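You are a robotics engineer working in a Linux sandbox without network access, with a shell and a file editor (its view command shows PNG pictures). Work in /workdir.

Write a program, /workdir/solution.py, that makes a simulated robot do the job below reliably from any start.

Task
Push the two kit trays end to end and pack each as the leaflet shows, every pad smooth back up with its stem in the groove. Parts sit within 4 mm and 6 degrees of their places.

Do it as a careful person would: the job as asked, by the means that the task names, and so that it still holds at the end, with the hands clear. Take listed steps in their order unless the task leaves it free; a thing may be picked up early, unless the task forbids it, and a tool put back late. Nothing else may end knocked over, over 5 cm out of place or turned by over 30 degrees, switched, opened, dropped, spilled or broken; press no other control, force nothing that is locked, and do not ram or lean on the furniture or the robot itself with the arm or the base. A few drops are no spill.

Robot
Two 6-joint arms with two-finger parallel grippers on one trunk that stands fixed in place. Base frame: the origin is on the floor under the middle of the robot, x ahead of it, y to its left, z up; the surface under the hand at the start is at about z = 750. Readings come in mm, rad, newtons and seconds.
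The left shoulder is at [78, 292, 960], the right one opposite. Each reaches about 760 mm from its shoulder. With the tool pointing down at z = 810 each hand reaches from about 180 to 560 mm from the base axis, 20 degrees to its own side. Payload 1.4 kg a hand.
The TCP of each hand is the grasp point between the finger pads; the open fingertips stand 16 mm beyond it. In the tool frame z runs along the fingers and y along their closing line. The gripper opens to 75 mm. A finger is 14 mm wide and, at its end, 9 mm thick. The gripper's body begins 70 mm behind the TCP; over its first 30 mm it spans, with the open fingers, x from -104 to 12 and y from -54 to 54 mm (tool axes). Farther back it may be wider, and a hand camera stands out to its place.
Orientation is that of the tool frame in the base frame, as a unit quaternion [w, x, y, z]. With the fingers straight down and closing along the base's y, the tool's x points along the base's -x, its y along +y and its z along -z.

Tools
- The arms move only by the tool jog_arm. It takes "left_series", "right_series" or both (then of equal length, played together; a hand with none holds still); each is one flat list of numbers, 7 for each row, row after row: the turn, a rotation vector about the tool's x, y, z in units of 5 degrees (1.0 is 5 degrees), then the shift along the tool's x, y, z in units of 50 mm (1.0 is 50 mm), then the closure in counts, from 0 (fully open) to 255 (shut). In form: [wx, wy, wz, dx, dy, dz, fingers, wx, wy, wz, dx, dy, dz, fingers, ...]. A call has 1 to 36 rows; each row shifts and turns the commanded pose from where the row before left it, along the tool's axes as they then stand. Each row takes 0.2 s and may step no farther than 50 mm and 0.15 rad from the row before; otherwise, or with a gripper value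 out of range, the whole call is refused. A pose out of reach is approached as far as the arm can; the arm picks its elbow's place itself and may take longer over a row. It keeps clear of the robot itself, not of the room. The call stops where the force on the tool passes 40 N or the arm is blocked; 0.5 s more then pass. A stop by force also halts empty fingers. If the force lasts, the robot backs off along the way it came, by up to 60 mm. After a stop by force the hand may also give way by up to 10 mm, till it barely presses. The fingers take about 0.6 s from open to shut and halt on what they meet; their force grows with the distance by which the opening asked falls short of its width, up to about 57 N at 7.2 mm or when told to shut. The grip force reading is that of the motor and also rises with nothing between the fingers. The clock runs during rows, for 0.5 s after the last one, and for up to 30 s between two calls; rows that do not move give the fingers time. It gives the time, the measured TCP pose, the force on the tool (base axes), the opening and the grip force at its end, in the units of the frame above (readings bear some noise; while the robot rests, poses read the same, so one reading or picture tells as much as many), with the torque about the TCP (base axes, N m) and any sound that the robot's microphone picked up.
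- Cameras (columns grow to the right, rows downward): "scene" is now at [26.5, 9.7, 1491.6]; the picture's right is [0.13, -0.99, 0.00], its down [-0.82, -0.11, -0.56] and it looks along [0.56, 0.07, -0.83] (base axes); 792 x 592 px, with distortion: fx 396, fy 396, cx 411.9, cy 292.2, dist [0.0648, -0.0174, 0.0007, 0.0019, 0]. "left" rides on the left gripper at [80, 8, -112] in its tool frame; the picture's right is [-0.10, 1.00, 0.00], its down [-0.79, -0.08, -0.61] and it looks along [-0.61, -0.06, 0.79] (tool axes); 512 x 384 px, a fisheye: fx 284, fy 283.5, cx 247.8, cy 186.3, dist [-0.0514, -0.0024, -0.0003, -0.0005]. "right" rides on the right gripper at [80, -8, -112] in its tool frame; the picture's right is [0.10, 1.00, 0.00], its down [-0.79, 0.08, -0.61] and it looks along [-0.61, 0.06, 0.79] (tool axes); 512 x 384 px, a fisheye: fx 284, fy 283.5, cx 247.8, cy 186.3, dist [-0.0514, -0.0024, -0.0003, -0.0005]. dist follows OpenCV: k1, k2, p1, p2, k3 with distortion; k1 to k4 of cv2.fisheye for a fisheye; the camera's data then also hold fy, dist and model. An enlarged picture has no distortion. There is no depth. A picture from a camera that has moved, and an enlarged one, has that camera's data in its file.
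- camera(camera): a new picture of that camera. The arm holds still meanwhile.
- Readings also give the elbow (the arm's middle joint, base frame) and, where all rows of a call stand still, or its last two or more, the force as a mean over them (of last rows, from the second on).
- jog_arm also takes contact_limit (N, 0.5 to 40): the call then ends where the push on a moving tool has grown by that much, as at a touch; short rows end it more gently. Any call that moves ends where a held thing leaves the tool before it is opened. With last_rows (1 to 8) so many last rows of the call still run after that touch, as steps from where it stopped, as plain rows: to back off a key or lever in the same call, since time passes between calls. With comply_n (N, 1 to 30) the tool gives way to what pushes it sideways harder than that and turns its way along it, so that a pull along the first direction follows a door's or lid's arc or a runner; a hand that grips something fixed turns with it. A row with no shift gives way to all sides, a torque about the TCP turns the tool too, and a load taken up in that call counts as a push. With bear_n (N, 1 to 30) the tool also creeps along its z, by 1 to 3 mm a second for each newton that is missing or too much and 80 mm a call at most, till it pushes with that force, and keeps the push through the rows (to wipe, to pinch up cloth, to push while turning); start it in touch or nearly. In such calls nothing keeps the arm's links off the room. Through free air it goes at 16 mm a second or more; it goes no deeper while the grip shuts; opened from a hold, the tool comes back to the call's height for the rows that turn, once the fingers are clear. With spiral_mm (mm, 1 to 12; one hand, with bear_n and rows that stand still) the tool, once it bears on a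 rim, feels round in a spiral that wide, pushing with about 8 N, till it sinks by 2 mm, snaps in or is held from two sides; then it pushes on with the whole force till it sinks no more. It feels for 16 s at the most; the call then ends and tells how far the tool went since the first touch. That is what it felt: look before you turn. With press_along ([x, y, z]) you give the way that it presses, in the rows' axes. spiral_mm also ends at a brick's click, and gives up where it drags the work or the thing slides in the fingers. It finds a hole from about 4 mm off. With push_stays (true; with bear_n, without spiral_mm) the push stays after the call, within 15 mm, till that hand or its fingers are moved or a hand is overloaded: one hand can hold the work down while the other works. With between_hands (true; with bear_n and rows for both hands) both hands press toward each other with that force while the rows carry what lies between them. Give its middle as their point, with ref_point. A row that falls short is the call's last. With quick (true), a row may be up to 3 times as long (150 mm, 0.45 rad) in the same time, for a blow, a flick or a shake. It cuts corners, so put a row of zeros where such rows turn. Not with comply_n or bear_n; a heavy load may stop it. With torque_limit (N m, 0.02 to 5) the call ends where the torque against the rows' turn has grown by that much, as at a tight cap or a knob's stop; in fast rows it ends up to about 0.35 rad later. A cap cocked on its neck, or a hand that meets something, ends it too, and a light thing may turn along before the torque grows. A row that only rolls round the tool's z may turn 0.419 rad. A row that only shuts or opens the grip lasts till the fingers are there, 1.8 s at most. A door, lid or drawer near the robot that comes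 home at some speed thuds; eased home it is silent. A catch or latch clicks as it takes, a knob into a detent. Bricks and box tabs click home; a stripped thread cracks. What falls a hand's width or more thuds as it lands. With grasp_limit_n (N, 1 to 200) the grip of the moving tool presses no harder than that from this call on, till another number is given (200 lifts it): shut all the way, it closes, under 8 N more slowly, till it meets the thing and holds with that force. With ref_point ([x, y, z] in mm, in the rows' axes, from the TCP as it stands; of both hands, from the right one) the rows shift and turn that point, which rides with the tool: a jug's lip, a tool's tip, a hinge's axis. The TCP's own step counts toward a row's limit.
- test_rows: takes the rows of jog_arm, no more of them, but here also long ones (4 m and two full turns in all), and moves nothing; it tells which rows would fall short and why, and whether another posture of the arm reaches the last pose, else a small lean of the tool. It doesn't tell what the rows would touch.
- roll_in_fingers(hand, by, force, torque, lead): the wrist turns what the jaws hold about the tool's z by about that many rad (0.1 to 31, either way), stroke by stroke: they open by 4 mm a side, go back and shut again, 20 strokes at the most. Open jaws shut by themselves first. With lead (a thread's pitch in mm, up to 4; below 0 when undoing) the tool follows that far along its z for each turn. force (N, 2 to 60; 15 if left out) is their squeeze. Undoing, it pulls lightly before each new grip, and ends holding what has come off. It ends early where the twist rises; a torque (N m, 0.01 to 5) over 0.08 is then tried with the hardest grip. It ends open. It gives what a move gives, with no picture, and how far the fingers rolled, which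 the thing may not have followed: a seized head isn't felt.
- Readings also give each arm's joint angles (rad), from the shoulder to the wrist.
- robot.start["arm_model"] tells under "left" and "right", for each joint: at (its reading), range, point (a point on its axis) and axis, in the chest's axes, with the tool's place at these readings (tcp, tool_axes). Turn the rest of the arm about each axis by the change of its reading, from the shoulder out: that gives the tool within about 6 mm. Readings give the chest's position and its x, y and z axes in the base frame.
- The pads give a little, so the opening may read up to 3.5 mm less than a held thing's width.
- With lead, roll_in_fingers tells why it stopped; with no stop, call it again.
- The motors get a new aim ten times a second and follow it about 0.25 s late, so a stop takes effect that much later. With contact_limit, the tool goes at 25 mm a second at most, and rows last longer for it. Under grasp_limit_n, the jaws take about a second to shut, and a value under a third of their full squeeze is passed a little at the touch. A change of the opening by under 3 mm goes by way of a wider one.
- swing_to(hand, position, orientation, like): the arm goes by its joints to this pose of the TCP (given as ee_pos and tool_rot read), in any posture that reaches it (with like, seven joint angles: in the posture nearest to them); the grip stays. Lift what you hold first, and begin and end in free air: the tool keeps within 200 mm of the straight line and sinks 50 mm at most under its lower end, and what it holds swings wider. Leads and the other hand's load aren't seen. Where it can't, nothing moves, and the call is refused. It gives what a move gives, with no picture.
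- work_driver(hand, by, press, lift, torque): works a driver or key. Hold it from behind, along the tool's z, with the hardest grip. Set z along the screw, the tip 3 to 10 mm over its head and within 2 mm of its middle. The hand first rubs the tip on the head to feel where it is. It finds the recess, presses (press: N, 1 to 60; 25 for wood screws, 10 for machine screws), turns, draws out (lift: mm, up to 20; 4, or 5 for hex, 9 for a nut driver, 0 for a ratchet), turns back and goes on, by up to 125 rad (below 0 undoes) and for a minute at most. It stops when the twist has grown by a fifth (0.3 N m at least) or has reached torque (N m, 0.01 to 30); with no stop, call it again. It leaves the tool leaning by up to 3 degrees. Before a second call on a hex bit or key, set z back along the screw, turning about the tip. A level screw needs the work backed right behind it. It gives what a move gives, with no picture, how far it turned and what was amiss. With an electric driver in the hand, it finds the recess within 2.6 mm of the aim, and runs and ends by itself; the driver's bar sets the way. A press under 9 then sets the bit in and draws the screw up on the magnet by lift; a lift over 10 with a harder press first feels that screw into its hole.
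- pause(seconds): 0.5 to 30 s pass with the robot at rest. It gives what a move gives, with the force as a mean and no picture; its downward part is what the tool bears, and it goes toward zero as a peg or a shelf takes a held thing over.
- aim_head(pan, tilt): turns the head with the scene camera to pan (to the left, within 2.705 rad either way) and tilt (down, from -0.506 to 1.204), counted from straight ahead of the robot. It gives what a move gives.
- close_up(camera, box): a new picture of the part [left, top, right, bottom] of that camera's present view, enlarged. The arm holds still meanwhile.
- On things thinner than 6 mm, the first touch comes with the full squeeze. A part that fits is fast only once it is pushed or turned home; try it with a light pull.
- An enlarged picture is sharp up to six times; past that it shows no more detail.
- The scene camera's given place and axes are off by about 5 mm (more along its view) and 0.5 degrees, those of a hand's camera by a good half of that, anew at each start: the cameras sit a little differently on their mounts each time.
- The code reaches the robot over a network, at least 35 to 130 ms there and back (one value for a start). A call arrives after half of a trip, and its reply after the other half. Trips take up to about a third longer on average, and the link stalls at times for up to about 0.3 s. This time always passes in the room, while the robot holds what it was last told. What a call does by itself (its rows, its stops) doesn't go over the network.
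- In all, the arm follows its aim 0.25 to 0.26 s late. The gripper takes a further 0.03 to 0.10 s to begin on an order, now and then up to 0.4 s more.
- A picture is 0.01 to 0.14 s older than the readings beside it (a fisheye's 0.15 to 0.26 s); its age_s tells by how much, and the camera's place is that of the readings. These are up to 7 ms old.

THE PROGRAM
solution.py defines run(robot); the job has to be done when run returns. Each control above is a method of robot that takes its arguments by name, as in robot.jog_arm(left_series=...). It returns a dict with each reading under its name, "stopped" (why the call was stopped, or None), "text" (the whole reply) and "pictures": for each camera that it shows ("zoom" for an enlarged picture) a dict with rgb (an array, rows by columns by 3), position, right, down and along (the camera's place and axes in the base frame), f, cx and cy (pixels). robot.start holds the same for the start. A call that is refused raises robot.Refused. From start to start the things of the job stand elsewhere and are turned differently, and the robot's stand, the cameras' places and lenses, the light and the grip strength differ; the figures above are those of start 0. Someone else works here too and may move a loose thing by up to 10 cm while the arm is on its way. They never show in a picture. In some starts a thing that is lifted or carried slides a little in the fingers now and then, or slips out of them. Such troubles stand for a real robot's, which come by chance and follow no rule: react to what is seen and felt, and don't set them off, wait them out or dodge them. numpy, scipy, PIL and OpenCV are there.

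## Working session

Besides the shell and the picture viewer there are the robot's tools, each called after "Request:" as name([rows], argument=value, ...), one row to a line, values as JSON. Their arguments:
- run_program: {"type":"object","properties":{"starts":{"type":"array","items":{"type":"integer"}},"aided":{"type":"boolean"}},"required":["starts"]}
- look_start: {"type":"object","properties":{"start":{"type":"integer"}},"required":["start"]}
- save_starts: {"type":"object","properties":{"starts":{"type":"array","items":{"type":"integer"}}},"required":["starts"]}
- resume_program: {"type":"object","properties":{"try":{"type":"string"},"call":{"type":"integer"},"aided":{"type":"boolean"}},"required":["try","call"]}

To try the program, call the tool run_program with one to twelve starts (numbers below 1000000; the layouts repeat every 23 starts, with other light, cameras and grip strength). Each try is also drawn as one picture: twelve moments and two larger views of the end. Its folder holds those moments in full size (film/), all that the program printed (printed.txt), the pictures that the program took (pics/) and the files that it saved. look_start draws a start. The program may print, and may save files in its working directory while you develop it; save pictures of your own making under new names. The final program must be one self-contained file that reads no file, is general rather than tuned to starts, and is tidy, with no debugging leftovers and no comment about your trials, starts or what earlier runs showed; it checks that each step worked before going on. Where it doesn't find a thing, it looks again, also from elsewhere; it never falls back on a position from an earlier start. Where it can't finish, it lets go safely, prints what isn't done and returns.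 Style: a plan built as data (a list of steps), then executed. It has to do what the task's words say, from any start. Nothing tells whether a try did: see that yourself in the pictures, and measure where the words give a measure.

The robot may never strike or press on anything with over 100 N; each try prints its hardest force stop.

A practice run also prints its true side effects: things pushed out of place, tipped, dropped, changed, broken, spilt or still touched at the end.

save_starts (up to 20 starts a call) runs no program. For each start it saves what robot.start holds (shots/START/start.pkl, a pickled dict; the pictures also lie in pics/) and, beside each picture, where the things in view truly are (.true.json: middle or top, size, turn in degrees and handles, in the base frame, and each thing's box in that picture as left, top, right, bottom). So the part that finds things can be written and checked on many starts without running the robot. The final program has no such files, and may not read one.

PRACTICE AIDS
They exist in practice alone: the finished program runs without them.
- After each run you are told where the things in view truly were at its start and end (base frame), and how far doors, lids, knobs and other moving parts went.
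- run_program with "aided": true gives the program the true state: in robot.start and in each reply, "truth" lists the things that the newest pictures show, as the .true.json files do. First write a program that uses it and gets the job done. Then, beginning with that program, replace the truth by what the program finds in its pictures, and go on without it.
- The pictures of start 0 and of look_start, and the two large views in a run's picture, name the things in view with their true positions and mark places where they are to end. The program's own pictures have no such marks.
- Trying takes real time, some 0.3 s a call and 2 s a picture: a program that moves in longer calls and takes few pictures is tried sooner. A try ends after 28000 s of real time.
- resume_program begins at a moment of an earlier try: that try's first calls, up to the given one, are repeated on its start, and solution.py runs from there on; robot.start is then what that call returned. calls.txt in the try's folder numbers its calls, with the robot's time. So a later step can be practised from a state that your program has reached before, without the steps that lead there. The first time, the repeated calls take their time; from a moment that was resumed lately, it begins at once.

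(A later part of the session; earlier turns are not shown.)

```bash
cd /workdir; cat src/40_arm.py src/50_sight.py src/80_pouches.py
```

```text
# ---------------------------------------------------------------- moving

DOWN = about("y", 180)


class Trouble(Exception):
    """A step did not work."""


def between(start, end, share):
    step = difference(end, start) * share
    return moved(start, step[:3], step[3:])


def raised(frame, height):
    return moved(frame, (0, 0, height))


def closure(gap):
    """The gripper's count for a gap in mm."""
    return 255 * (1 - gap / 75)


class Friction:
    """How far each joint's command has to lead it: a bias, and a band that turns with its way."""

    USUAL = np.c_[np.zeros(6), np.array([3.7, 11, 7, 3, 7, 5.5]) * 1e-3]

    def __init__(self):
        self.mean = self.USUAL.copy()
        self.cov = np.tile(np.diag([5e-3, 1e-3]) ** 2, (6, 1, 1))

    def lead(self, way):
        return self.mean[:, 0] + way * self.mean[:, 1]

    def way(self, lead):
        return np.clip((lead - self.mean[:, 0]) / self.mean[:, 1], -1, 1)

    def doubt(self, angle):
        self.cov += np.diag([angle, angle / 8]) ** 2

    def fade(self, travel):
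        """What was learnt holds only near the posture where it was learnt."""
        self.mean += (self.USUAL - self.mean) * (1 - np.exp(-travel / np.array([500, 4000])))
        self.doubt(math.sqrt(1 + travel / 15) * 1e-3)

    def learn(self, way, lead):
        rows = np.c_[np.ones(6), way] * (np.abs(way) == 1)[:, None]
        shared = np.einsum("nij,nj->ni", self.cov, rows)
        gain = shared / ((rows * shared).sum(1) + 2e-3 ** 2)[:, None]
        self.mean += gain * np.clip(lead - self.lead(way), -0.015, 0.015)[:, None]
        self.mean = np.clip(self.mean, (-0.035, 0.001), (0.035, 0.02))
        self.cov -= gain[:, :, None] * shared[:, None]


class Arm:
    """One arm. Its goals are true poses; the world's error model turns them into commands."""

    SOFTNESS = 1 / np.array([80, 80, 80, 12, 10, 10])

    def __init__(self, robot, world, side):
        self.robot, self.world, self.side = robot, world, side
        self.chain, self.friction = Chain(robot.start, side), Friction()
        self.load, self.closure, self.parked = NO_LOAD, 0.0, False
        self.fingers = Thing(side + " hand", None)
        self.read(robot.start)
        self.command = self.reading
        self.mount = inverse(self.reading) @ View(robot.start["pictures"][side]).given
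        world.add_arm(self)

    def read(self, reply):
        self.reading = quaternion_pose(reply[self.side + "_ee_pos"], reply[self.side + "_tool_rot"])
        self.angles = np.array(reply[self.side + "_joint angles"])[Chain.JOINTS]
        self.gap, self.force = reply[self.side + "_finger_gap"], np.array(reply[self.side + "_force"])
        self.fingers.shape = hand_shape(round(self.gap))

    @property
    def hand(self):
        return self.world.hand(self)

    def limbs(self):
        """Shapes and poses of the upper arm, the forearm and the hand's camera."""
        _, points, axes = self.chain.links(self.angles)
        along = [(points[i + 1] - points[i]) / np.linalg.norm(points[i + 1] - points[i]) for i in (1, 2)]
        return [(LIMB, frame_of([np.cross(axes[1], z), axes[1], z], point))
                for z, point in zip(along, points[1:])] + [(CAMERA, self.hand)]

    def aim(self, goal):
        """The reading that the hand gives when it truly is at a pose."""
        reading = goal
        for _ in range(3):
            reading = inverse(self.world.warp(self, self.chain.posture(reading)[0])) @ goal
        return reading

    def spare(self, goal):
        """The room (mm) that the arm has left at a pose; below 0 it can't get there."""
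        reading = self.aim(goal)
        return min(self.chain.posture(reading)[1], self.chain.from_body(reading))

    def within_reach(self, goal):
        """The nearest pose that the arm gets to."""
        for _ in range(3):
            reading = self.aim(goal)
            goal = self.chain.within_reach(reading) @ inverse(reading) @ goal
        return goal

    def bear(self, load):
        """From now on the hand carries this load."""
        self.friction.doubt(0.01 * abs(load.mass - self.load.mass))
        self.load = load

    def droop(self, reading):
        """How far the load bends each joint."""
        return self.SOFTNESS * self.chain.weight(self.chain.posture(reading)[0], self.load, own=False)

    def lead(self):
        """How far each joint's command leads it, beyond what the load takes."""
        step = difference(self.command, self.reading)
        return np.linalg.solve(self.chain.jacobian(self.reading), step) + self.droop(self.reading)

    def send(self, commands, **options):
        """Play commanded poses, one a row."""
        rows = []
        for command in commands + commands[-1:]:
            step, self.command = to_six(inverse(self.command) @ command), command
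            rows.append([*step[3:] / (5 * DEG), *step[:3] / 50, self.closure])
        for first in range(0, len(rows), 36):
            series = [float(number) for row in rows[first:first + 36] for number in row]
            try:
                reply = self.robot.jog_arm(**{self.side + "_series": series}, **options)
            except self.robot.Refused as refusal:
                self.command = self.reading
                raise Trouble(f"a move of the {self.side} arm was refused ({refusal})") from refusal
            self.read(reply)
            short = any("out of reach" in key for key in reply) and first + 36 >= len(rows) and self.trails()
            if reply["stopped"] or short:
                self.command = self.reading
                raise Trouble(f"the {self.side} arm was stopped ({reply['stopped'] or 'out of reach'})")

    def trails(self):
        """Whether the hand is farther from its command than soft joints explain."""
        return np.abs(difference(self.command, self.reading) / sigmas(30, 12)).max() > 1

    def route(self, goals, pace):
        """Readings, a row apart, on straight lines through the goals; the wrist turns as its joints allow."""
        path = [self.reading]
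        for end in map(self.aim, goals):
            start = path[-1]
            first, last = self.chain.posture(start)[0], self.chain.posture(end)[0]
            for share in np.arange(1, 8) / 8 if np.abs(last - first).max() > 0.4 else ():
                via = self.chain.forward(first + share * (last - first))
                via[:3, 3] = between(start, end, share)[:3, 3]
                path.append(self.chain.within_reach(via))
            path.append(end)
        steps = [difference(end, start) for start, end in zip(path, path[1:])]
        marks = np.cumsum([0] + [max(np.linalg.norm(step[:3]), 400 * np.linalg.norm(step[3:]), 1e-6) for step in steps])
        count = math.ceil(1.5 * marks[-1] / pace)
        shares = np.arange(1, count + 1) / count
        places = np.interp(marks[-1] * shares ** 2 * (3 - 2 * shares), marks, np.arange(len(path)))
        return [between(path[int(at)], path[int(at) + 1], at % 1) for at in places if at < len(steps)] + path[-1:]

    def move(self, *goals, pace=36.0, free=True):
        """Go through true poses, at most pace mm a row; free tells that the hand ends touching nothing."""
        if self.spare(goals[-1]) < 0:
            raise Trouble(f"the {self.side} arm can't reach there")
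        way, commands, before = self.friction.way(self.lead()), [], self.reading
        step = difference(self.aim(goals[-1]), before)
        travel = np.linalg.norm(step[:3]) + 200 * np.linalg.norm(step[3:])
        self.friction.fade(travel)
        for reading in self.route(goals, pace):
            jacobian = self.chain.jacobian(reading)
            way = np.clip(way + np.linalg.solve(jacobian, difference(reading, before)) / 1.5e-3, -1, 1)
            lead, before = jacobian @ (self.friction.lead(way) - self.droop(reading)), reading
            commands += self.bridge(commands[-1] if commands else self.command, moved(reading, lead[:3], lead[3:]))
        self.parked = False
        self.world.fade(self, travel)
        self.send(commands)
        if free:
            self.friction.learn(way, self.lead())

    @staticmethod
    def bridge(start, end):
        """The rows that lead from one command to the next."""
        step = difference(end, start)
        count = int(max(np.linalg.norm(step[:3]) / 49, np.linalg.norm(step[3:]) / 0.145)) + 1
        return [between(start, end, share) for share in np.arange(1, count + 1) / count]

    def off(self, goal):
        """How far the hand is from a pose, in mm; height counts less, and a degree as 1.2 mm."""
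        return np.linalg.norm(difference(goal, self.hand) / sigmas((1, 1, 1.5), 0.85))

    def work_to(self, goal, within=1.3):
        """Work the soft joints up to a pose; False if something is in the way."""
        friction, misses = copy.deepcopy(self.friction), [self.off(goal)]
        while misses[-1] > within and len(misses) < (10 if min(misses) < 3.9 else 6 if min(misses) < 13 else 3):
            self.move(goal, pace=15)
            misses.append(self.off(goal))
            within *= 1.12
        if misses[-1] < 3.9:
            return True
        self.friction = friction
        return False

    def settle(self, goal, within=1.3):
        if not self.work_to(goal, within):
            raise Trouble(f"the {self.side} hand did not get to its place")

    def press(self, goal, within=1.5, tries=3):
        """Work up to a pose that something may block."""
        friction = copy.deepcopy(self.friction)
        for _ in range(tries):
            self.move(goal, pace=6)
            if self.off(goal) < within:
                break
        self.friction = friction

    def open(self, gap, **options):
        """Set the fingers to a gap in mm, 0 to shut them; in the same row the arm stops bearing a load."""
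        relief = self.chain.jacobian(self.reading) @ self.droop(self.reading)
        self.bear(NO_LOAD)
        self.closure = closure(gap)
        self.send([moved(self.command, relief[:3], relief[3:])], **options)

    def park(self):
        """Get out of the way; a hand that holds something stays over the table."""
        if not self.parked:
            here, outward = self.hand, 1 if self.side == "left" else -1
            aside = flat(200, 560 * outward, 1000, 50 * outward) @ about("y", -15) @ DOWN
            if self.load.mass:
                aside = self.within_reach(moved(here, (400, 430 * outward, 960) - here[:3, 3]))
            self.move(self.within_reach(raised(here, max(0, 960 - here[2, 3]))), aside)
            self.parked = True

# ---------------------------------------------------------------- finding things

Kind = collections.namedtuple("Kind", "name shape heights spread region headings")
ANY_WAY = np.arange(-90, 90, 5)
KINDS = {kind.name: kind for kind in (
    Kind("tray", TRAY, [TABLE], sigmas((20, 20, 0.3), (0.1, 0.1, 4)), ((260, 560), (-400, 320)), ANY_WAY),
    Kind("post", POST, [800.5], sigmas((20, 20, 1), (0.5, 3, 3)), ((480, 660), (-320, 280)), np.arange(-9, 10, 3)),
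    Kind("pad", PAD, [784], sigmas((20, 20, 0.5), (0.4, 0.4, 4)), ((280, 640), (180, 560)), np.arange(-45, 46, 5)),
    Kind("link", LINK, [756], sigmas((20, 20, 0.4), (0.5, 1, 4)), ((240, 660), (-620, -260)), ANY_WAY),
    Kind("cable", CABLE, [756], sigmas((20, 20, 0.5), (2, 1, 4)), ((240, 660), (-620, -260)), np.arange(0, 360, 5)),
    Kind("pouch", POUCH, [756], sigmas((20, 20, 0.5), (3, 1, 4)), ((440, 680), (-620, -260)), np.arange(-108, -71, 3)))}


def fallen(kind, point):
    """How a part may lie that slipped out of the fingers over a point: on the table, a board or the trays."""
    heights = [800.5, 795] if kind.name == "post" else [TABLE + 3, TABLE + 30, TABLE + 102]
    headings = np.arange(-30, 31, 4) if kind.name == "post" else np.union1d(kind.headings, ANY_WAY)
    return Kind(kind.name, kind.shape, heights, sigmas((20, 20, 5), 4), point[:2, None] + (-150, 150), headings)


class Sight:
    """Takes pictures and keeps the world's beliefs up to date."""

    def __init__(self, robot, world, arms):
        self.robot, self.world = robot, world
        self.lenses = {arm: View(robot.start["pictures"][arm.side], arm) for arm in arms}
        self.lenses[None] = View(robot.start["pictures"]["scene"])

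    def turn_head(self, pan):
        self.robot.aim_head(pan=pan, tilt=1.0)
        self.lenses[None] = View(self.robot.camera(camera="scene")["pictures"]["scene"])

    def picture(self, arm, points):
        """A picture of these points from an arm's camera, or from the head's; None if they are out of view."""
        lens, camera = self.lenses[arm], arm.side if arm else "scene"
        seen = carry(inverse(self.world.eye(lens)), points)
        pixels = lens.pixels(seen[seen[:, 2] > 10])
        if not len(pixels):
            return None
        pad = max(12.0, (lens.size[0] / 6 - np.ptp(pixels, axis=0).max()) / 2)
        low, high = np.maximum(pixels.min(0) - pad, 0), np.minimum(pixels.max(0) + pad, lens.size - 1)
        if (high - low).min() < 20:
            return None
        if (high - low).max() > (0.4 if arm else 0.8) * lens.size[0]:
            view = View(self.robot.camera(camera=camera)["pictures"][camera], arm)
        else:
            box = [int(edge) for edge in (*low, *high)]
            view = View(self.robot.close_up(camera=camera, box=box)["pictures"]["zoom"], arm)
        if arm:
            arm.reading = view.given @ inverse(arm.mount)
        return view

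    def look(self, arm, *things):
        """Look at things; tells for each whether it is where it was believed to be, or None if hidden."""
        view = self.picture(arm, np.vstack([carry(self.world.place(thing), thing.shape.points) for thing in things]))
        return [view and self.world.observe(view, thing) for thing in things]

    def candidates(self, kind, arm, count):
        """Poses, best first, at which something of a kind is seen."""
        world, shape, margin = self.world, kind.shape, np.abs(kind.shape.points[:, :2]).max() / 2
        view = self.picture(arm, block(*np.add(kind.region, (-margin, margin)),
                                       (TABLE, max(kind.heights) + shape.points[:, 2].max())))
        if view is None:
            return []
        eye, others, found = world.eye(view), world.around(view, None), []
        for height in kind.heights:
            for frame, score in search(view, eye, shape, pose((0, 0, height)), kind.region, kind.headings, 2 * count + 5):
                fit = register(view, shape, inverse(eye) @ frame, np.diag(sigmas(3, (1, 1, 3)) ** 2), others)
                if fit.share > shape.share - 0.1 and fit.length > 2 * shape.length - 30:
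                    found.append((score + fit.share, frame))
        return [frame for _, frame in sorted(found, key=lambda each: -each[0])]

    def admit(self, thing, frame, kind, arm):
        """Check a candidate in a close picture, either way round, and take it on if it holds."""
        world, shape, spread = self.world, kind.shape, kind.spread
        for other in world.things:
            if other.shape is thing.shape and other is not thing and np.linalg.norm((world.place(other) - frame)[:3, 3]) < 20:
                return False
        view = self.picture(arm, carry(frame, shape.points * 1.15))
        if view is None:
            return False
        eye, others, fits = world.eye(view), world.around(view, thing), []
        for turn in (0, 180):
            start = inverse(eye) @ frame @ about("z", turn)
            fit = register(view, shape, start, np.diag(np.clip(spread, sigmas(2, 1), sigmas(4, 3)) ** 2), others)
            fits.append((fit.share + facing(view, shape, fit.pose), turn, fit))
        _, turn, fit = max(fits, key=lambda each: each[0])
        if fit.share < shape.share or fit.length < shape.length:
            return False
        world.put(thing, frame @ about("z", turn), spread)
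        world.learn(view, thing, fit)
        return True

    def find(self, things, kind, arm=None):
        """Search for things that lie as a kind tells; returns those that were not found."""
        missing = list(things)
        for thing in things:
            self.world.drop(thing)
        for frame in self.candidates(kind, arm, len(things)):
            if missing and self.admit(missing[0], frame, kind, arm):
                missing.pop(0)
        return missing


def facing(view, shape, relative):
    """How much better a shape's telltale points show its tone than they would were it turned round."""
    if shape.telltale is None:
        return 0
    here, opposite = (sample(view.tone(shape.tone), view.pixels(carry(relative @ about("z", turn), shape.telltale))[None]).mean()
                      for turn in (0, 180))
    return 3 * (here - opposite) / (abs(here) + abs(opposite) + 10)

# ---------------------------------------------------------------- setting the pouches straight
# A pouch balances on the post's shaft and only friction holds its slant, so a knock tips it towards the wall.

CORNER = np.array([33, 0, 30])


def fit_pouch(views):
    """The pitch and pose in its tray at which a pouch's crest fits some views best, and how well; each
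    view comes with the tray's pose in it."""
    sides = np.array([[(x, ys[side], CREST_HEIGHT) for x, *ys in CREST] for side in (0, 1)])
    shares = np.linspace(0.1, 0.9, 4)[:, None, None, None]
    rim = sides[:, :-1] * (1 - shares) + sides[:, 1:] * shares
    beyond = rim + 0.05 * np.cross((0, 0, 1), np.diff(sides, axis=1)) * np.array([1, -1])[:, None, None]
    spread, random = np.array([14, 0.8, 2.5, 0.6, 2.5 * DEG, 2.5 * DEG]), np.random.default_rng(0)
    tried = np.c_[random.uniform(2, 65, 5000), random.standard_normal((5000, 5)) * spread[1:]]
    for blur in (4, 3, 2, 1.5, 1.2, 1.2):
        frames = np.array([pouch_seat(pitch) @ pose(shift, (lean, 0, yaw)) for pitch, *shift, lean, yaw in tried])
        score = -0.004 * ((tried / spread)[:, 1:] ** 2).sum(1)
        for view, tray in views:
            seen = tray @ frames
            here, there = (view.pixels(points.reshape(-1, 3) @ seen[:, :3, :3].swapaxes(1, 2) + seen[:, None, :3, 3])
                           for points in (rim, beyond))
            normals = (there - here) / np.linalg.norm(there - here, axis=2, keepdims=True)
            match = -(sample(view.slope(POUCH.tone, blur), here) * normals).sum(2)
            score += (match * np.abs(match)).mean(1) / len(views)
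        best = tried[np.argsort(-score)[:30]]
        jitter = random.standard_normal((30, 30, 6)) * spread * 0.05 * blur
        jitter[:, 0] = 0
        tried = (best[:, None] + jitter).reshape(-1, 6)
    pitch, _, y, _, lean, yaw = best[0]
    return pitch, pouch_seat(pitch) @ pose((0, y, 0), (lean, 0, yaw)), score.max()


def gauge_pouch(bench, arm, part, tray):
    """The pitch of a packed pouch, as a hand's camera sees it from the side and from above."""
    arm.closure, views = closure(16), []
    for aside, height in ((80, 180), (0, 152)):
        cross_over(bench, arm, bench.place(tray) @ pose((-4.2, aside - 76.7, height)) @ about("y", -9.5) @ DOWN)
        bench.expect(arm, tray)
        view = bench.sight.picture(arm, carry(bench.place(tray) @ pouch_seat(19), block((-40, 40), (-8, 8), (10, 36))))
        views.append((view, bench.world.relative(view, tray)))
    pitch, frame, score = fit_pouch(views)
    if score < 0.2:
        raise Trouble(f"{part.name} is not seen in its place")
    bench.world.put(part, bench.place(tray) @ frame, sigmas(0.7, 1.5))
    return pitch, math.degrees(to_six(frame)[5])


def press_pouch(bench, arm, part, tray, pitch, give):
    """Press a packed pouch's raised corner down to a pitch; give is the room (mm) it gets to tip back."""
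    def fingertip(point, shift):
        return bench.place(tray) @ pose(point + shift) @ attitude @ pose((0, 0, -16))

    frame = inverse(bench.place(tray)) @ bench.place(part)
    start, end = carry(frame, CORNER), carry(pouch_seat(pitch), CORNER)
    end += (give, (frame[1, 3] - end[1]) / 2, 0)
    arm.closure, attitude = 255, pointing(arm, carry(bench.place(tray), end), 0)
    arm.move(fingertip(start, (0, 0, 10)))
    arm.work_to(fingertip(start, (0, 0, 4)), 0.7)
    arm.move(fingertip(start, (0, 0, 0.5)), fingertip(end, 0), pace=2, free=False)
    for _ in range(2):
        if abs((arm.hand - fingertip(end, 0))[2, 3]) > 0.5:
            arm.move(fingertip(end, 0), pace=2, free=False)
    arm.move(fingertip(end, (0, 0, 4)), fingertip(end, (0, 0, 12)), pace=3, free=False)


def straighten_pouch(bench, index, within):
    """Bring a packed pouch to the leaflet's slant, within some degrees."""
    arm, tray = bench.use(bench.arms[index]), bench.trays[index]
    part, aim, give, pressed = bench.content(tray, "pouch"), POUCH_PITCH + 2, 6, False
    for attempt in range(9):
        pitch, yaw = gauge_pouch(bench, arm, part, tray)
        if pressed:
            aim -= np.clip(0.6 * (pitch - POUCH_PITCH), -2, 2)
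        if pressed and pitch < POUCH_PITCH - 2.5:
            tamp_post(bench, arm, tray)
            pressed = False
        elif math.hypot(pitch - POUCH_PITCH, yaw / 2) < within + attempt / 6:
            return
        elif pitch > POUCH_PITCH - 2:
            press_pouch(bench, arm, part, tray, min(aim, pitch - 1), max(pitch - aim, 2) / 10)
            pressed = True
        else:
            press_pouch(bench, arm, part, tray, pitch - 3, give)
            give, pressed = give + 1, True
    raise Trouble(f"{part.name} does not keep its slant")
```

```bash
cd /workdir; cat src/20_shapes.py; cat dev/rc.py; cat dev/x_link.py; cat dev/go.sh
```

```text
# ---------------------------------------------------------------- shapes
# Each shape is a set of convex solids. A tray's frame lies under its middle, x away from the
# groove's side and y towards the cable's end; a part's axes are those of its tray when packed.

def block(xs, ys, zs):
    return np.array([(x, y, z) for x in xs for y in ys for z in zs], float)


def slab(half_x, half_y, radius, levels, centre=(0, 0)):
    """An upright solid with rounded corners; levels are (height, inset) pairs."""
    angles = np.arange(32) * math.pi / 16 + math.pi / 32
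    ring = np.c_[np.cos(angles), np.sin(angles)]
    core = np.sign(ring) * (half_x - radius, half_y - radius) + centre
    return np.vstack([np.c_[core + ring * (radius - inset), np.full(32, z)] for z, inset in levels])


def peg(centre, radius, low, high):
    return slab(radius, radius, radius, [(low, 0), (high, 0)], centre)


def axle(levels):
    """A round solid along y; levels are (y, radius) pairs."""
    angles = np.arange(48) * math.pi / 24
    return np.vstack([np.c_[r * np.cos(angles), np.full(48, y), r * np.sin(angles)] for y, r in levels])


def prism(profile, ys):
    return np.array([(x, y, z) for x, z in profile for y in ys], float)


def sheet(plan, zs):
    return np.array([(x, y, z) for x, y in plan for z in zs], float)


def planes_of(solid):
    return np.unique(ConvexHull(solid).equations.round(3), axis=0)


class Shape:
    """tone: its colour; step: the spacing of outline points; rough: how far (mm) the real outline
    strays; share and length: how much of the outline must be found; drawn: how many of the
    solids give an outline; marks: solids of the opposite tone; walls: what hides other things,
    where not the solids themselves; telltale: points that have its tone only if it is the right
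    way round."""

    def __init__(self, solids, tone, step=2.0, rough=0.15, share=0.5, length=60, drawn=None, marks=(), walls=None,
                 telltale=None):
        self.plain, solids = len(solids), [*solids, *marks]
        self.solids, self.tone, self.step, self.rough = solids, tone, step, rough
        self.share, self.length, self.drawn, self.telltale = share, length, drawn, telltale
        self.planes = [planes_of(solid) for solid in solids]
        self.blockers = [planes_of(solid) for solid in walls] if walls else self.planes
        self.points, self.bulk = np.vstack(solids), np.vstack(walls or solids)
        self.middle = (self.points.min(0) + self.points.max(0)) / 2


TRAY = Shape(
    [slab(73.5, 117.5, 10.5, [(97, 0), (100, 0), (101.5, 0.4), (102.6, 1.5), (103, 3)])], "pulp",
    step=4.0, rough=0.25, share=0.65, length=160,
    walls=[block((-73, 73), (107, 117), (97, 103)), block((-73, 73), (-117, -106), (97, 103)),
           block((-73, -63), (-117, 117), (97, 103)), block((64, 73), (-117, 117), (97, 103)),
           block((-66, 66), (106, 109), (30, 100)), block((-66, 66), (-108, -105), (0, 100)),
           block((-66, -63), (-108, 108), (30, 100)), block((-66, -33), (-66, 28), (30, 93)),
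           block((-66, -39), (-66, -35), (93, 101)), block((-66, -39), (-21, 28), (93, 101)),
           block((-66, -33), (70, 85), (30, 100)), block((12, 34), (-4, 28), (30, 96)),
           block((12, 34), (-80, -44), (30, 96)), block((12, 66), (-80, 28), (30, 69)),
           block((34, 66), (17, 30), (30, 100)), block((57, 66), (-80, -14), (30, 94)),
           block((34, 66), (28, 71), (30, 87)), block((12, 66), (69, 107), (30, 60))],
    telltale=np.vstack([block(np.r_[-58:-38:4], np.r_[-60:-38:4, -16:22:4], [100]),
                        block(np.r_[17:32:4], np.r_[-72:-48:4], [95])]))
POST = Shape([axle([(-99.5, 38.6), (-97.3, 43.8), (-94.5, 46), (-89, 43.8), (-86.9, 38.6)]),
              axle([(-90, 19.1), (97, 19.1), (99.5, 18)]),
              np.vstack([axle([(32.9, 40), (56.8, 40)]) + (-0.3, 0, 1.1), prism([(37, 43.1)], (32.9, 56.8))]),
              peg((54.1, 44.9), 10.9, 34.9, 42.9), block((33, 54.1), (34, 55.8), (34.9, 40.9))],
             "dark", step=3.0, rough=0.3)
LINK = Shape([block((-8.7, 8.7), (-37.5, 40), (0, 14.2)), peg((0, 44.3), 10.7, 0, 16), peg((0, -45.3), 9.3, 0, 14)],
             "steel", rough=0.3, share=0.7)
PAD = Shape([slab(50.9, 43, 11.5, [(0, 1.7), (1.7, 0), (6.4, 0), (7.9, 1.5)]), block((-63, -49), (-4.2, 4.2), (1, 7.4))],
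            "dark", step=3.0, share=0.65, telltale=block(np.r_[-61:-54:2], (-2, 0, 2), [7]))
CABLE = Shape(
    [sheet([(-41.5, -4.1), (-41.3, 5.7), (-27.7, 12.9), (-21.5, 13.7), (2, 6), (2, -2.4), (-20.4, -9.1), (-29.6, -9.3),
            (-37.7, -6.8)], (-1.5, 9)),
     sheet([(2, 6.8), (24.2, 13.2), (34.6, 11.5), (41.5, 8.5), (45.2, 3.7), (44.5, -2.6), (34.6, -8.1), (24.9, -9.1),
            (2, -3)], (-1.5, 8)),
     carry(flat(15, 0, 0, -8.4), block((-1.4, 20.5), (-7.2, 7.1), (7, 16.3))), block((-35.6, -20), (-1.5, 6.8), (7, 15.2))],
    "dark", rough=0.4, share=0.5, length=50,
    marks=[carry(flat(15, 0, 0, -8.4), block((20.5, 32), (-5.3, 4.8), (11.8, 16.1))),
           block((-41.9, -35.6), (-1, 5.7), (14, 15.3)),
           sheet([(0.1, 4.2), (2.6, 4.7), (3.5, -1.6), (2.7, -6), (-0.2, -6), (-1.4, 1.3)], (9.5, 11)),
           sheet([(3.7, -2), (-3.7, -12.4), (-5.2, -11.6), (0.6, 1.5)], (11.8, 13.2))])
CREST = [(-28.2, 1, 0), (-23, 1.5, -1.4), (-19.5, 0.8, -2.7), (-14.7, 2.1, -0.9), (-9.3, 2.8, -0.4), (-4.7, 1, -2.2),
         (-2.7, 1.6, -1.8), (0, 1.4, -1.4), (3.8, 1.1, -2.2), (10.3, 2.5, -1.4), (15.3, 1.1, -2.4),
         (19.6, 2.6, -1.7), (24.1, 1, -2), (28, 1.6, 0.8)]
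CREST_HEIGHT = 28.2
POUCH = Shape([sheet([(x, y) for x, *ys in pair for y in ys], (CREST_HEIGHT, CREST_HEIGHT + 0.2))
               for pair in zip(CREST, CREST[1:])],
              "grey", step=1.0, rough=0.3, share=0.5, length=40, walls=[block((-33, 33), (-2.5, 2.5), (0, 29))])
LIMB = Shape([peg((0, 0), 42, -30, 290)[::4]], "any")
CAMERA = Shape([block((10, 95), (-16, 16), (-125, -88))], "any")
FINGER = [(16, 6.2, -5.1, 0.4, 3.0), (12, 6.5, -9.3, 0.5, 3.5), (0, 7, -17, 0, 5.2), (-12, 7.3, -27, 0.5, 7.0),
          (-25, 7.5, -39.5, 1.4, 12.1), (-38, 7.5, -54, 2.9, 17.5), (-50, 7.5, -78, 4, 22.5), (-64, 8, -100, 4, 25)]


@functools.lru_cache(None)
def hand_shape(gap):
    """The gripper in the tool's frame; FINGER gives z, both edges' x, and the inner and outer y."""
    levels = [np.array([(front, inner, z), (front, outer, z), (back, inner, z), (back, 0.8 * outer, z)])
              + (0, gap / 2, 0) for z, front, back, inner, outer in FINGER]
    pieces = [np.vstack(pair) * (1, side, 1) for pair in zip(levels, levels[1:]) for side in (1, -1)]
    body = [block((-104, 10), (-50, 50), (-85, -64)), peg((-44, 0), 36, -250, -85)[::4]]
    walls = [np.vstack(pieces[first:last:2]) for first, last in ((0, 6), (1, 6), (6, 14), (7, 14))]
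    return Shape(pieces + body, "dark", share=0.7, length=150, drawn=10, walls=walls + body)


def hand_points(gap):
    """Points all over what the gripper and its camera can touch with, in the tool's frame."""
    def filled(*spans):
        return block(*(np.linspace(low, high, int(abs(high - low) / 9) + 2) for low, high in spans))

    fingers = [filled((back, 7), (side * gap / 2, side * (gap / 2 + thick)), zs) for side in (1, -1)
               for zs, back, thick in (((3, -8), -33, 8.5), ((-8, -16), -34, 14.5), ((-16, -32), -53, 16.5),
                                       ((-32, -50), -75, 22.5), ((-50, -70), -100, 27))]
    return np.vstack(fingers + [filled((-104, 12), (-54, 54), (-70, -75)), filled((68, 92), (-20, 20), (-100, -124)),
                                filled((12, 66), (-12, 12), (-100, -105))])
import sys,glob,re
for run in sys.argv[1:]:
  for d in sorted(glob.glob('/workdir/runs/%s_start*'%run)):
    L=open(d+'/log.txt').read().split('\n')
    for i,l in enumerate(L):
        if l.startswith('    before cable true') and 'release' in L[i-1]:
            o=next(x for x in L[i:] if x.startswith('  open')); j=L.index(o,i); v=next((x for x in L[j:] if ' tray ' in x and 'd=' in x),'')
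            t=re.search(r'true \[(.*?)\] belief err \[(.*?)\] yaw (\S+)',l)
            if float(t.group(1).split()[1])<60: continue
            print(d[-11:],v.split()[1] if v else '', 'true',' '.join(t.group(1).split()),'| ez',t.group(2).split()[2],'yaw',t.group(3),'| gap',o.split()[3],'mv',o.split('moved')[1].split(',')[1],'| tray dy',v.split('d=')[1].split(',')[1] if v else '')
def link_exp(bench):
    tray=bench.trays[0]; packing=PACKING['link']; seat=packing.seat; r=_rb[0]
    part=fetch(bench,'link',bench.place(tray)@seat); arm=part.holder
    def over(stop): return bench.place(tray) @ offset(seat, stop) @ inverse(bench.place(part)) @ arm.hand
    def true():
        r.camera(camera='scene'); c=carry(bench.place(part),(0,0,8)); tp=bench.place(tray)
        near=lambda name,p:min([t for t in r.truth if name in t['name']],key=lambda t:np.linalg.norm(np.subtract(t['centre'],p)))
        t,k=near('link',c),near('kit tray',tp[:3,3]+(0,0,50)); f=flat(*k['centre'][:2],750,heading(tp))
        return '%s e%d'%((carry(inverse(f),t['centre'])-(44.7,-40.5,82)).round(1).tolist(),np.ptp(t['foot_top_z']))
    def bel(): return six(inverse(bench.place(tray)@seat)@bench.place(part))
    cross_over(bench, arm, arm.within_reach(raised(over(Stop(34)), 25)), part); line_up(bench,part,tray)
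    rng=np.random.default_rng(int(bench.place(tray)[0,3]*10))
    for X in rng.permutation([-3.5,-2.7,-2,-1.3,-.6,0.6,1.3,2,2.7,3.5,0]):
        Y=rng.choice([-3.5,-1.5])
        arm.work_to(over(Stop(37,x=X,y=Y)),2); bench.world.loosen(tray,sigmas((1.5,1.5,0),(0,0,.4))); line_up(bench,part,tray)
        arm.work_to(over(Stop(31,x=X,y=Y)),0.8); a,b=true(),bel()
        arm.move(over(Stop(17,x=X,y=Y)),pace=5,free=False); h=np.round(difference(arm.hand,over(Stop(17,x=X,y=Y)))[:3],1).tolist(); c=true(); line_up(bench,part,tray)
        print('EXP X',X,'pre',a,'bel',b[:2],b[5],'| post',c,'hand',h,'bel',bel()[:4])
        arm.move(raised(arm.hand,20),pace=10,free=False)
    arm.move(over(Stop(40)))
PLAN[3:]=[PLAN[4],Step('exp',link_exp)]
def withdraw(b): pass
ZOOM=False
#!/bin/bash
# usage: go.sh STOP [RUN/state_file] [extra python]
cd /workdir; { echo "STOP=$1"; [ -n "$2" ] && echo "RESUME='$2'"; echo "$3"; } > dev/x_cfg.py; python dev/build.py dev/debug.py dev/x_cfg.py
```

```bash
cd /workdir; python dev/rc.py 079 080 081 | head -70; grep -n "cable" runs/081_start66/log.txt | tail -32 | cut -c1-200
```

```text
079_start47 l true 17. 87. 108. | ez -0.2 yaw 0.0 | gap 22.2 mv  -0.7 | tray dy  2.4
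079_start47 r true 13.4 90.2 109. | ez 2. yaw -1.0 | gap 22.5 mv  -1.3 | tray dy  0.5
079_start50 l true 17.5 88.3 110. | ez -1.4 yaw -1.0 | gap 22.7 mv  -1.1 | tray dy  1.5
079_start50 r true 13. 89. 108. | ez 1.7 yaw 1.0 | gap 22.8 mv  -1.5 | tray dy  1.2
079_start51 l true 15.4 88.9 109. | ez 2.2 yaw 1.0 | gap 23.2 mv  1.0 | tray dy  -1.3
079_start51 r true 14.9 89.6 106. | ez 2.8 yaw 0.0 | gap 21.4 mv  1.0 | tray dy  -0.3
079_start52 l true 15.5 88.3 108. | ez -0.3 yaw -1.0 | gap 21.7 mv  -0.3 | tray dy  0.9
079_start52 r true 14.4 89.3 107. | ez 2.2 yaw 0.0 | gap 22.0 mv  0.8 | tray dy  0.1
079_start53 l true 15.4 89.3 107. | ez 3.2 yaw 1.0 | gap 22.4 mv  -0.3 | tray dy  -1.1
079_start53 r true 16.4 89.3 104. | ez 4. yaw 0.0 | gap 20.9 mv  -0.8 | tray dy  0.9
079_start54 l true 17.4 89.3 108. | ez 3.8 yaw 0.0 | gap 22.5 mv  -1.6 | tray dy  -0.6
079_start54 r true 13. 87.5 107. | ez 0.5 yaw 0.0 | gap 21.8 mv  -0.7 | tray dy  -0.2
079_start55 l true 17. 90. 108. | ez 2.3 yaw 1.0 | gap 21.7 mv  0.2 | tray dy  0.6
079_start55 r true 15.6 90.7 106. | ez 3.5 yaw 0.0 | gap 23.8 mv  0.1 | tray dy  0.1
079_start56 l true 14.1 89.6 106. | ez 2.5 yaw 1.0 | gap 27.0 mv  -0.8 | tray dy  0.0
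079_start56 r true 14.1 89.6 107. | ez 1.7 yaw 0.0 | gap 21.5 mv  0.9 | tray dy  0.2
079_start57 l true 21.5 87.4 104. | ez 9.5 yaw 0.0 | gap 22.2 mv  -1.3 | tray dy  -1.8
079_start57 r true 17.4 89.3 106. | ez 4. yaw -1.0 | gap 21.8 mv  0.6 | tray dy  -0.8
079_start60 l true 15.6 88.7 112. | ez -2.9 yaw -1.0 | gap 22.9 mv  -0.1 | tray dy  0.2
079_start60 r true 13.1 89.6 105. | ez 2.9 yaw 0.0 | gap 23.5 mv  -0.2 | tray dy  -0.7
079_start62 l true 14.6 89.8 107. | ez 0.7 yaw -1.0 | gap 28.0 mv  0.1 | tray dy  1.1
079_start62 r true 16.1 89.5 105. | ez 3.1 yaw 0.0 | gap 21.1 mv  1.6 | tray dy  -4.4
081_start63 l true 15. 88. 107. | ez 0.3 yaw -1.0 | gap 22.5 mv  -0.5 | tray dy  2.2
081_start63 r true 15. 88. 107. | ez 2.8 yaw 0.0 | gap 23.1 mv  0.7 | tray dy  1.0
081_start64 l true 14. 87. 110. | ez -2. yaw -2.0 | gap 23.7 mv  -0.4 | tray dy  2.8
081_start64 r true 17. 89. 108. | ez 1.6 yaw -1.0 | gap 22.1 mv  -0.4 | tray dy  -0.3
081_start65 l true 14. 91. 106. | ez 3.2 yaw 0.0 | gap 23.6 mv  -1.3 | tray dy  4.6
081_start65 r true 13. 90. 109. | ez 1. yaw 1.0 | gap 21.8 mv  -0.5 | tray dy  1.7
081_start66 l true 14.9 89.6 107. | ez 2.7 yaw 0.0 | gap 22.8 mv  -0.4 | tray dy  -1.3
081_start66 r true 15.4 91.3 110. | ez 0.1 yaw 0.0 | gap 20.8 mv  -1.5 | tray dy  0.5
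081_start67 l true 14.6 89.8 110. | ez -0.5 yaw -1.0 | gap 22.2 mv  1.1 | tray dy  0.8
081_start67 r true 15.1 88.5 106. | ez 1.3 yaw 0.0 | gap 21.7 mv  0.4 | tray dy  0.7
081_start68 l true 14. 90. 109. | ez 2.4 yaw 2.0 | gap 22.5 mv  -0.4 | tray dy  0.5
081_start68 r true 17. 90. 107. | ez 2. yaw 0.0 | gap 21.4 mv  0.7 | tray dy  -0.1
081_start69 l true 15.4 90.3 105. | ez 3.6 yaw 2.0 | gap 22.9 mv  0.4 | tray dy  0.4
081_start69 r true 14. 91. 109. | ez 1.5 yaw 0.0 | gap 22.4 mv  1.6 | tray dy  -0.4
081_start70 l true 14. 89. 108. | ez 2.9 yaw 0.0 | gap 22.5 mv  -0.8 | tray dy  0.8
081_start70 r true 13. 89. 107. | ez 1.7 yaw 0.0 | gap 22.3 mv  -0.6 | tray dy  0.6
081_start71 l true 12.9 89.5 106. | ez 2.1 yaw 0.0 | gap 22.6 mv  -0.3 | tray dy  -0.9
081_start71 r true 15.9 88.6 103. | ez 4.6 yaw 1.0 | gap 21.5 mv  1.2 | tray dy  -1.3
081_start72 l true 15.7 89.3 109. | ez 1.4 yaw 0.0 | gap 21.9 mv  0.1 | tray dy  -1.4
081_start72 r true 16.7 89.2 107. | ez 2. yaw 0.0 | gap 22.2 mv  -0.1 | tray dy  -0.6
081_start73 l true 14. 89. 109. | ez 0.5 yaw 0.0 | gap 26.0 mv  0.0 | tray dy  1.3
081_start73 r true 16. 91. 110. | ez 1.7 yaw -1.0 | gap 21.8 mv  -2.4 | tray dy  2.4
549:  v182 r cable 2: True 0.83 L308 d=[-0.4, -1.7, 0.2, -0.5, 0.1, 0.2]
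550:  v183 r cable 2: True 0.77 L306 d=[0.4, -0.8, 0.1, 0.1, 0.1, -0.0]
555:  v184 r cable 2: True 0.72 L186 d=[1.3, -0.3, 1.4, -0.2, -0.5, 0.2]
557:  v185 s cable 2: None 0.00 L0 d=[0.0, 0.0, 0.0, 0.0, 0.0, 0.0]
559:    belief cable true [ 16.5  87.3 149. ] belief err [-0.2 -0.4  2.1] yaw 0.0 tilt 10 z [133. 165.]
561:  v186 r cable 2: True 0.68 L168 d=[-0.1, -0.1, 0.3, -0.1, 0.4, -0.1]
563:  v187 s cable 2: None 0.00 L0 d=[0.0, 0.0, 0.0, 0.0, 0.0, 0.0]
565:    belief cable true [ 14.4  89.3 125. ] belief err [-0.3 -0.2  2.9] yaw 0.0 tilt 10 z [109. 142.]
569:  v188 r cable 2: True 0.58/0.62 L158 d=[0.1, -0.1, -0.5, -0.1, -0.7, -0.1]
571:  v189 s cable 2: None 0.00 L0 d=[0.0, 0.0, 0.0, 0.0, 0.0, 0.0]
573:    belief cable true [ 16.4  91.3 110. ] belief err [-2.  -0.5  0.3] yaw 0.0 tilt 1 z [101. 119.]
575:  v190 r cable 2: True 0.58/0.58 L156 d=[0.2, -0.0, -0.1, 0.0, -0.5, -0.0]
577:  v191 s cable 2: None 0.00 L0 d=[0.0, 0.0, 0.0, 0.0, 0.0, 0.0]
579:    belief cable true [ 15.4  91.3 110. ] belief err [-0.1 -1.2  0.1] yaw 0.0 tilt 1 z [101. 119.]
581:    before cable true [ 15.4  91.3 110. ] belief err [-0.1 -1.2  0.1] yaw 0.0 tilt 1 z [101. 119.]
582:  MOVED call 569 kit cable bundle [408. -15. 860.] -> [408. -26. 832.] yaw 8.0 tilt 90 z [809.0, 854.0]
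583:    after cable true [15.6 80.3 82. ] belief err [-1.8  8.5 -4. ] yaw 9.0 tilt 90 z [ 59. 104.]
586:  v193 r cable 2: False 0.49/0.48 L234 d=[3.8, -4.1, 0.7, -0.3, 0.5, -3.8]
589:  v194 s cable 2: None 0.00 L0 d=[0.0, 0.0, 0.0, 0.0, 0.0, 0.0]
590: MISFIT cable inf [-0.0, -0.0, -0.0, -0.0, -0.0, 0.0] true -0,-8,5 e45 y9
592: COAX cable r X-8 drag 0,10 h 8.6 true 1,-7,5 e45 y10
594:  v196 r cable 2: True 0.52/0.48 L216 d=[5.2, -5.2, 0.9, -0.4, 0.6, -5.3]
597:  v197 s cable 2: None 0.00 L0 d=[0.0, 0.0, 0.0, 0.0, 0.0, 0.0]
598: MISFIT cable 1.71 [5.2, -5.1, 0.9, -0.4, 0.6, -5.3] true 1,-7,5 e45 y10
600: COAX cable r X-2 drag 0,8 h 6.9 true 1,-3,5 e52 y11
602:  v199 r cable 2: True 0.48/0.57 L242 d=[5.6, -0.7, 1.1, -0.3, 0.2, 1.3]
605:  v200 s cable 2: None 0.00 L0 d=[0.0, 0.0, 0.0, 0.0, 0.0, 0.0]
606: MISFIT cable 0.69 [5.5, -0.6, 1.0, -0.3, 0.2, 1.3] true 1,-3,5 e52 y11
607: PACKED cable 2 off [5.5, -0.6, 1.0, -0.3, 0.2, 1.3] tray [389.0, -105.5, 750.2, 0.2, 0.2, -1.2]
608:    packed cable true [16.5 85.3 82. ] belief err [ 2.9  2.9 -4. ] yaw 11.0 tilt 75 z [ 56. 108.]
754: TRUE cable bundle tray 131.0 [17.9 89.7 77. ] yaw 0.0 tilt 11 z [61. 94.]
759: TRUE cable bundle tray -106.0 [16.5 86.3 82. ] yaw 12.0 tilt 75 z [ 56. 108.]
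```

```bash
cd /workdir; sed -n 556,585p runs/081_start66/log.txt | cut -c1-220; echo; grep -n "before cable" runs/081_start73/log.txt; n=$(grep -n "before cable" runs/081_start73/log.txt | tail -1 | cut -d: -f1); sed -n $((n-28)),$((n+4))p runs/081_start73/log.txt | cut -c1-220; ls runs/081_start66 | grep -v jpg | head -50; ls start0/pics; ls v | head -50
```

```text
  v184 r tray 2: True 1.00 L372 d=[-0.6, 0.9, -0.6, 0.1, 0.1, -0.0]
  v185 s cable 2: None 0.00 L0 d=[0.0, 0.0, 0.0, 0.0, 0.0, 0.0]
  v185 s tray 2: True 0.96 L556 d=[-0.1, -0.1, 0.0, -0.0, 0.0, -0.0]
    belief cable true [ 16.5  87.3 149. ] belief err [-0.2 -0.4  2.1] yaw 0.0 tilt 10 z [133. 165.]
  settle r x1 [-0.8, 0.7, 2.3, -0.2, -0.1, 0.2]
  v186 r cable 2: True 0.68 L168 d=[-0.1, -0.1, 0.3, -0.1, 0.4, -0.1]
  v186 r tray 2: True 1.00 L304 d=[-0.3, 0.7, -0.3, 0.0, 0.1, -0.1]
  v187 s cable 2: None 0.00 L0 d=[0.0, 0.0, 0.0, 0.0, 0.0, 0.0]
  v187 s tray 2: True 0.93 L472 d=[-0.0, -0.0, 0.0, -0.0, 0.0, -0.0]
    belief cable true [ 14.4  89.3 125. ] belief err [-0.3 -0.2  2.9] yaw 0.0 tilt 10 z [109. 142.]
  settle r x2 [-0.2, 0.1, 2.0, -0.1, -0.0, 0.1]
  settle r x3 [0.5, 0.9, 1.9, 0.4, -0.2, 0.0]
  press r x3 [-0.1, 1.3, 2.3, 0.2, -0.1, 0.1] F [4.1 3.3 3.8]
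  v188 r cable 2: True 0.58/0.62 L158 d=[0.1, -0.1, -0.5, -0.1, -0.7, -0.1]
  v188 r tray 2: True 0.82 L272 d=[0.2, -0.6, -0.1, 0.0, -0.0, -0.0]
  v189 s cable 2: None 0.00 L0 d=[0.0, 0.0, 0.0, 0.0, 0.0, 0.0]
  v189 s tray 2: True 0.92 L456 d=[-0.1, 0.0, 0.0, 0.0, 0.0, -0.0]
    belief cable true [ 16.4  91.3 110. ] belief err [-2.  -0.5  0.3] yaw 0.0 tilt 1 z [101. 119.]
  press r x3 [0.9, 0.3, 0.1, 0.3, -0.2, 0.0] F [-3.6 -2.7 -0.2]
  v190 r cable 2: True 0.58/0.58 L156 d=[0.2, -0.0, -0.1, 0.0, -0.5, -0.0]
  v190 r tray 2: True 0.87 L272 d=[0.4, -1.1, 0.1, -0.0, -0.0, 0.0]
  v191 s cable 2: None 0.00 L0 d=[0.0, 0.0, 0.0, 0.0, 0.0, 0.0]
  v191 s tray 2: True 0.92 L464 d=[-0.0, 0.0, 0.0, 0.0, 0.0, -0.0]
    belief cable true [ 15.4  91.3 110. ] belief err [-0.1 -1.2  0.1] yaw 0.0 tilt 1 z [101. 119.]
  release at [-4.2, 1.3, 31.9, 0.3, -1.4, 0.0] F [-3.6 -2.7 -0.2]
    before cable true [ 15.4  91.3 110. ] belief err [-0.1 -1.2  0.1] yaw 0.0 tilt 1 z [101. 119.]
  MOVED call 569 kit cable bundle [408. -15. 860.] -> [408. -26. 832.] yaw 8.0 tilt 90 z [809.0, 854.0]
    after cable true [15.6 80.3 82. ] belief err [-1.8  8.5 -4. ] yaw 9.0 tilt 90 z [ 59. 104.]
  open 21: gap 20.8 force 0.1 hand moved [-1.0, -1.5, -1.6, -0.5, 0.3, -0.1]
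  v192 r tray 2: True 0.91 L656 d=[0.5, 0.5, 0.2, -0.0, -0.0, -0.0]

601:    before cable true [ 13. -27. 113.] belief err [0.1 0.2 0.2] yaw 0.0 tilt 1 z [103. 122.]
631:    before cable true [ 14.  89. 109.] belief err [ 1.3 -0.4  0.5] yaw 0.0 tilt 9 z [ 94. 125.]
680:    before cable true [ 16.  91. 110.] belief err [-0.2 -0.4  1.7] yaw -1.0 tilt 3 z [100. 119.]
  lifted gap 17.2 F [-0.3  0.7 -1.1] lead [  0.  -26.9 -20.7  11.1   5.7 -10.3] bias [  0.9 -13.5 -10.7   4.    0.5  -9.9] band [ 3.8 13.   8.7  5.7  8.1  5.8]
  v224 r cable 1: True 0.62/0.64 L184 d=[0.6, -0.1, 1.5, 0.2, -0.1, 0.2]
  v224 r tray 1: True 1.00 L372 d=[-0.1, 0.8, -0.8, 0.1, 0.1, 0.1]
  v225 s cable 1: None 0.00 L0 d=[0.0, 0.0, 0.0, 0.0, 0.0, 0.0]
  v225 s tray 1: True 0.94 L412 d=[-0.0, -0.0, -0.0, 0.0, 0.0, -0.0]
    belief cable true [ 18.  88. 144.] belief err [-1.1  0.2  3. ] yaw -1.0 tilt 10 z [127. 161.]
  settle r x2 [0.0, 0.9, -0.1, -0.1, 0.1, -0.2]
  v226 r cable 1: True 0.70 L180 d=[0.3, -0.3, -0.1, -0.4, -0.1, 0.1]
  v226 r tray 1: True 0.96 L316 d=[0.0, 0.6, 0.9, -0.1, -0.0, -0.1]
  v227 s cable 1: None 0.00 L0 d=[0.0, 0.0, 0.0, 0.0, 0.0, 0.0]
  v227 s tray 1: True 0.96 L360 d=[0.0, 0.0, 0.0, 0.0, 0.0, -0.0]
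    belief cable true [ 16.  89. 121.] belief err [-0.8 -0.1  2.7] yaw 0.0 tilt 10 z [104. 137.]
  settle r x0 [0.4, 0.2, -1.3, -0.4, -0.0, -0.0]
  settle r x5 [1.1, 0.4, 2.5, 0.2, -0.2, -0.1]
  press r x2 [0.7, -0.1, 1.9, 0.1, -0.2, 0.0] F [0.4 1.  4.7]
  v228 r cable 1: False 0.48/0.45 L162 d=[-0.4, -0.1, -0.3, -0.0, 0.0, 0.1]
  v228 r tray 1: True 0.96 L288 d=[-0.0, -1.9, -1.0, 0.1, 0.0, 0.0]
  v229 s cable 1: None 0.00 L0 d=[0.0, 0.0, 0.0, 0.0, 0.0, 0.0]
  v229 s tray 1: True 0.91 L344 d=[-0.0, -0.0, 0.0, 0.0, 0.0, -0.0]
    belief cable true [ 16.  91. 110.] belief err [-0.5  0.2  0.9] yaw -1.0 tilt 3 z [100. 119.]
  press r x3 [0.3, 0.9, -0.1, 0.5, -0.2, -0.1] F [-0.2 -0.4  5.4]
  v230 r cable 1: False 0.49/0.33 L166 d=[-0.3, -0.0, -0.3, 0.1, 0.1, 0.0]
  v230 r tray 1: True 0.97 L292 d=[0.3, -0.8, 0.1, -0.0, -0.0, 0.0]
  v231 s cable 1: None 0.00 L0 d=[0.0, 0.0, 0.0, 0.0, 0.0, 0.0]
  v231 s tray 1: True 0.93 L356 d=[-0.1, -0.0, -0.0, 0.0, 0.0, -0.0]
    belief cable true [ 16.  91. 109.] belief err [-0.4 -0.   1.8] yaw -1.0 tilt 3 z [100. 118.]
  press r x3 [0.2, 1.7, 0.9, 0.4, -0.1, 0.0] F [-3.8 -2.5  3.6]
  release at [-4.1, 2.0, 33.5, 0.9, -0.5, 0.0] F [-3.8 -2.5  3.6]
    before cable true [ 16.  91. 110.] belief err [-0.2 -0.4  1.7] yaw -1.0 tilt 3 z [100. 119.]
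  MOVED call 711 kit cable bundle [452.   2. 860.] -> [452.  -7. 831.] yaw 8.0 tilt 90 z [809.0, 854.0]
    after cable true [16. 82. 81.] belief err [-2.2  6.8 -3. ] yaw 8.0 tilt 90 z [ 59. 104.]
  open 21: gap 21.8 force 0.0 hand moved [0.1, -2.4, -2.3, -0.6, 0.1, -0.1]
  v232 r tray 1: True 0.85 L572 d=[0.0, 2.4, -0.2, 0.2, -0.0, 0.2]
calls.txt
film
film.png
log.txt
moves.txt
pics
printed.txt
solution.py
state_0_0.pkl
state_10_421.pkl
state_11_448.pkl
state_11_597.pkl
state_12_471.pkl
state_12_620.pkl
state_13_479.pkl
state_14_535.pkl
state_17_653.pkl
state_18_725.pkl
state_19_744.pkl
state_1_41.pkl
state_20_752.pkl
state_21_768.pkl
state_22_775.pkl
state_2_42.pkl
state_3_79.pkl
state_4_120.pkl
state_5_166.pkl
state_6_204.pkl
state_7_237.pkl
state_8_287.pkl
state_9_338.pkl
truth.jsonl
000_left.json
000_left.png
000_right.json
000_right.png
000_scene.json
000_scene.png
a.png
above.png
above_raw.png
b.jpg
b.png
c.png
```

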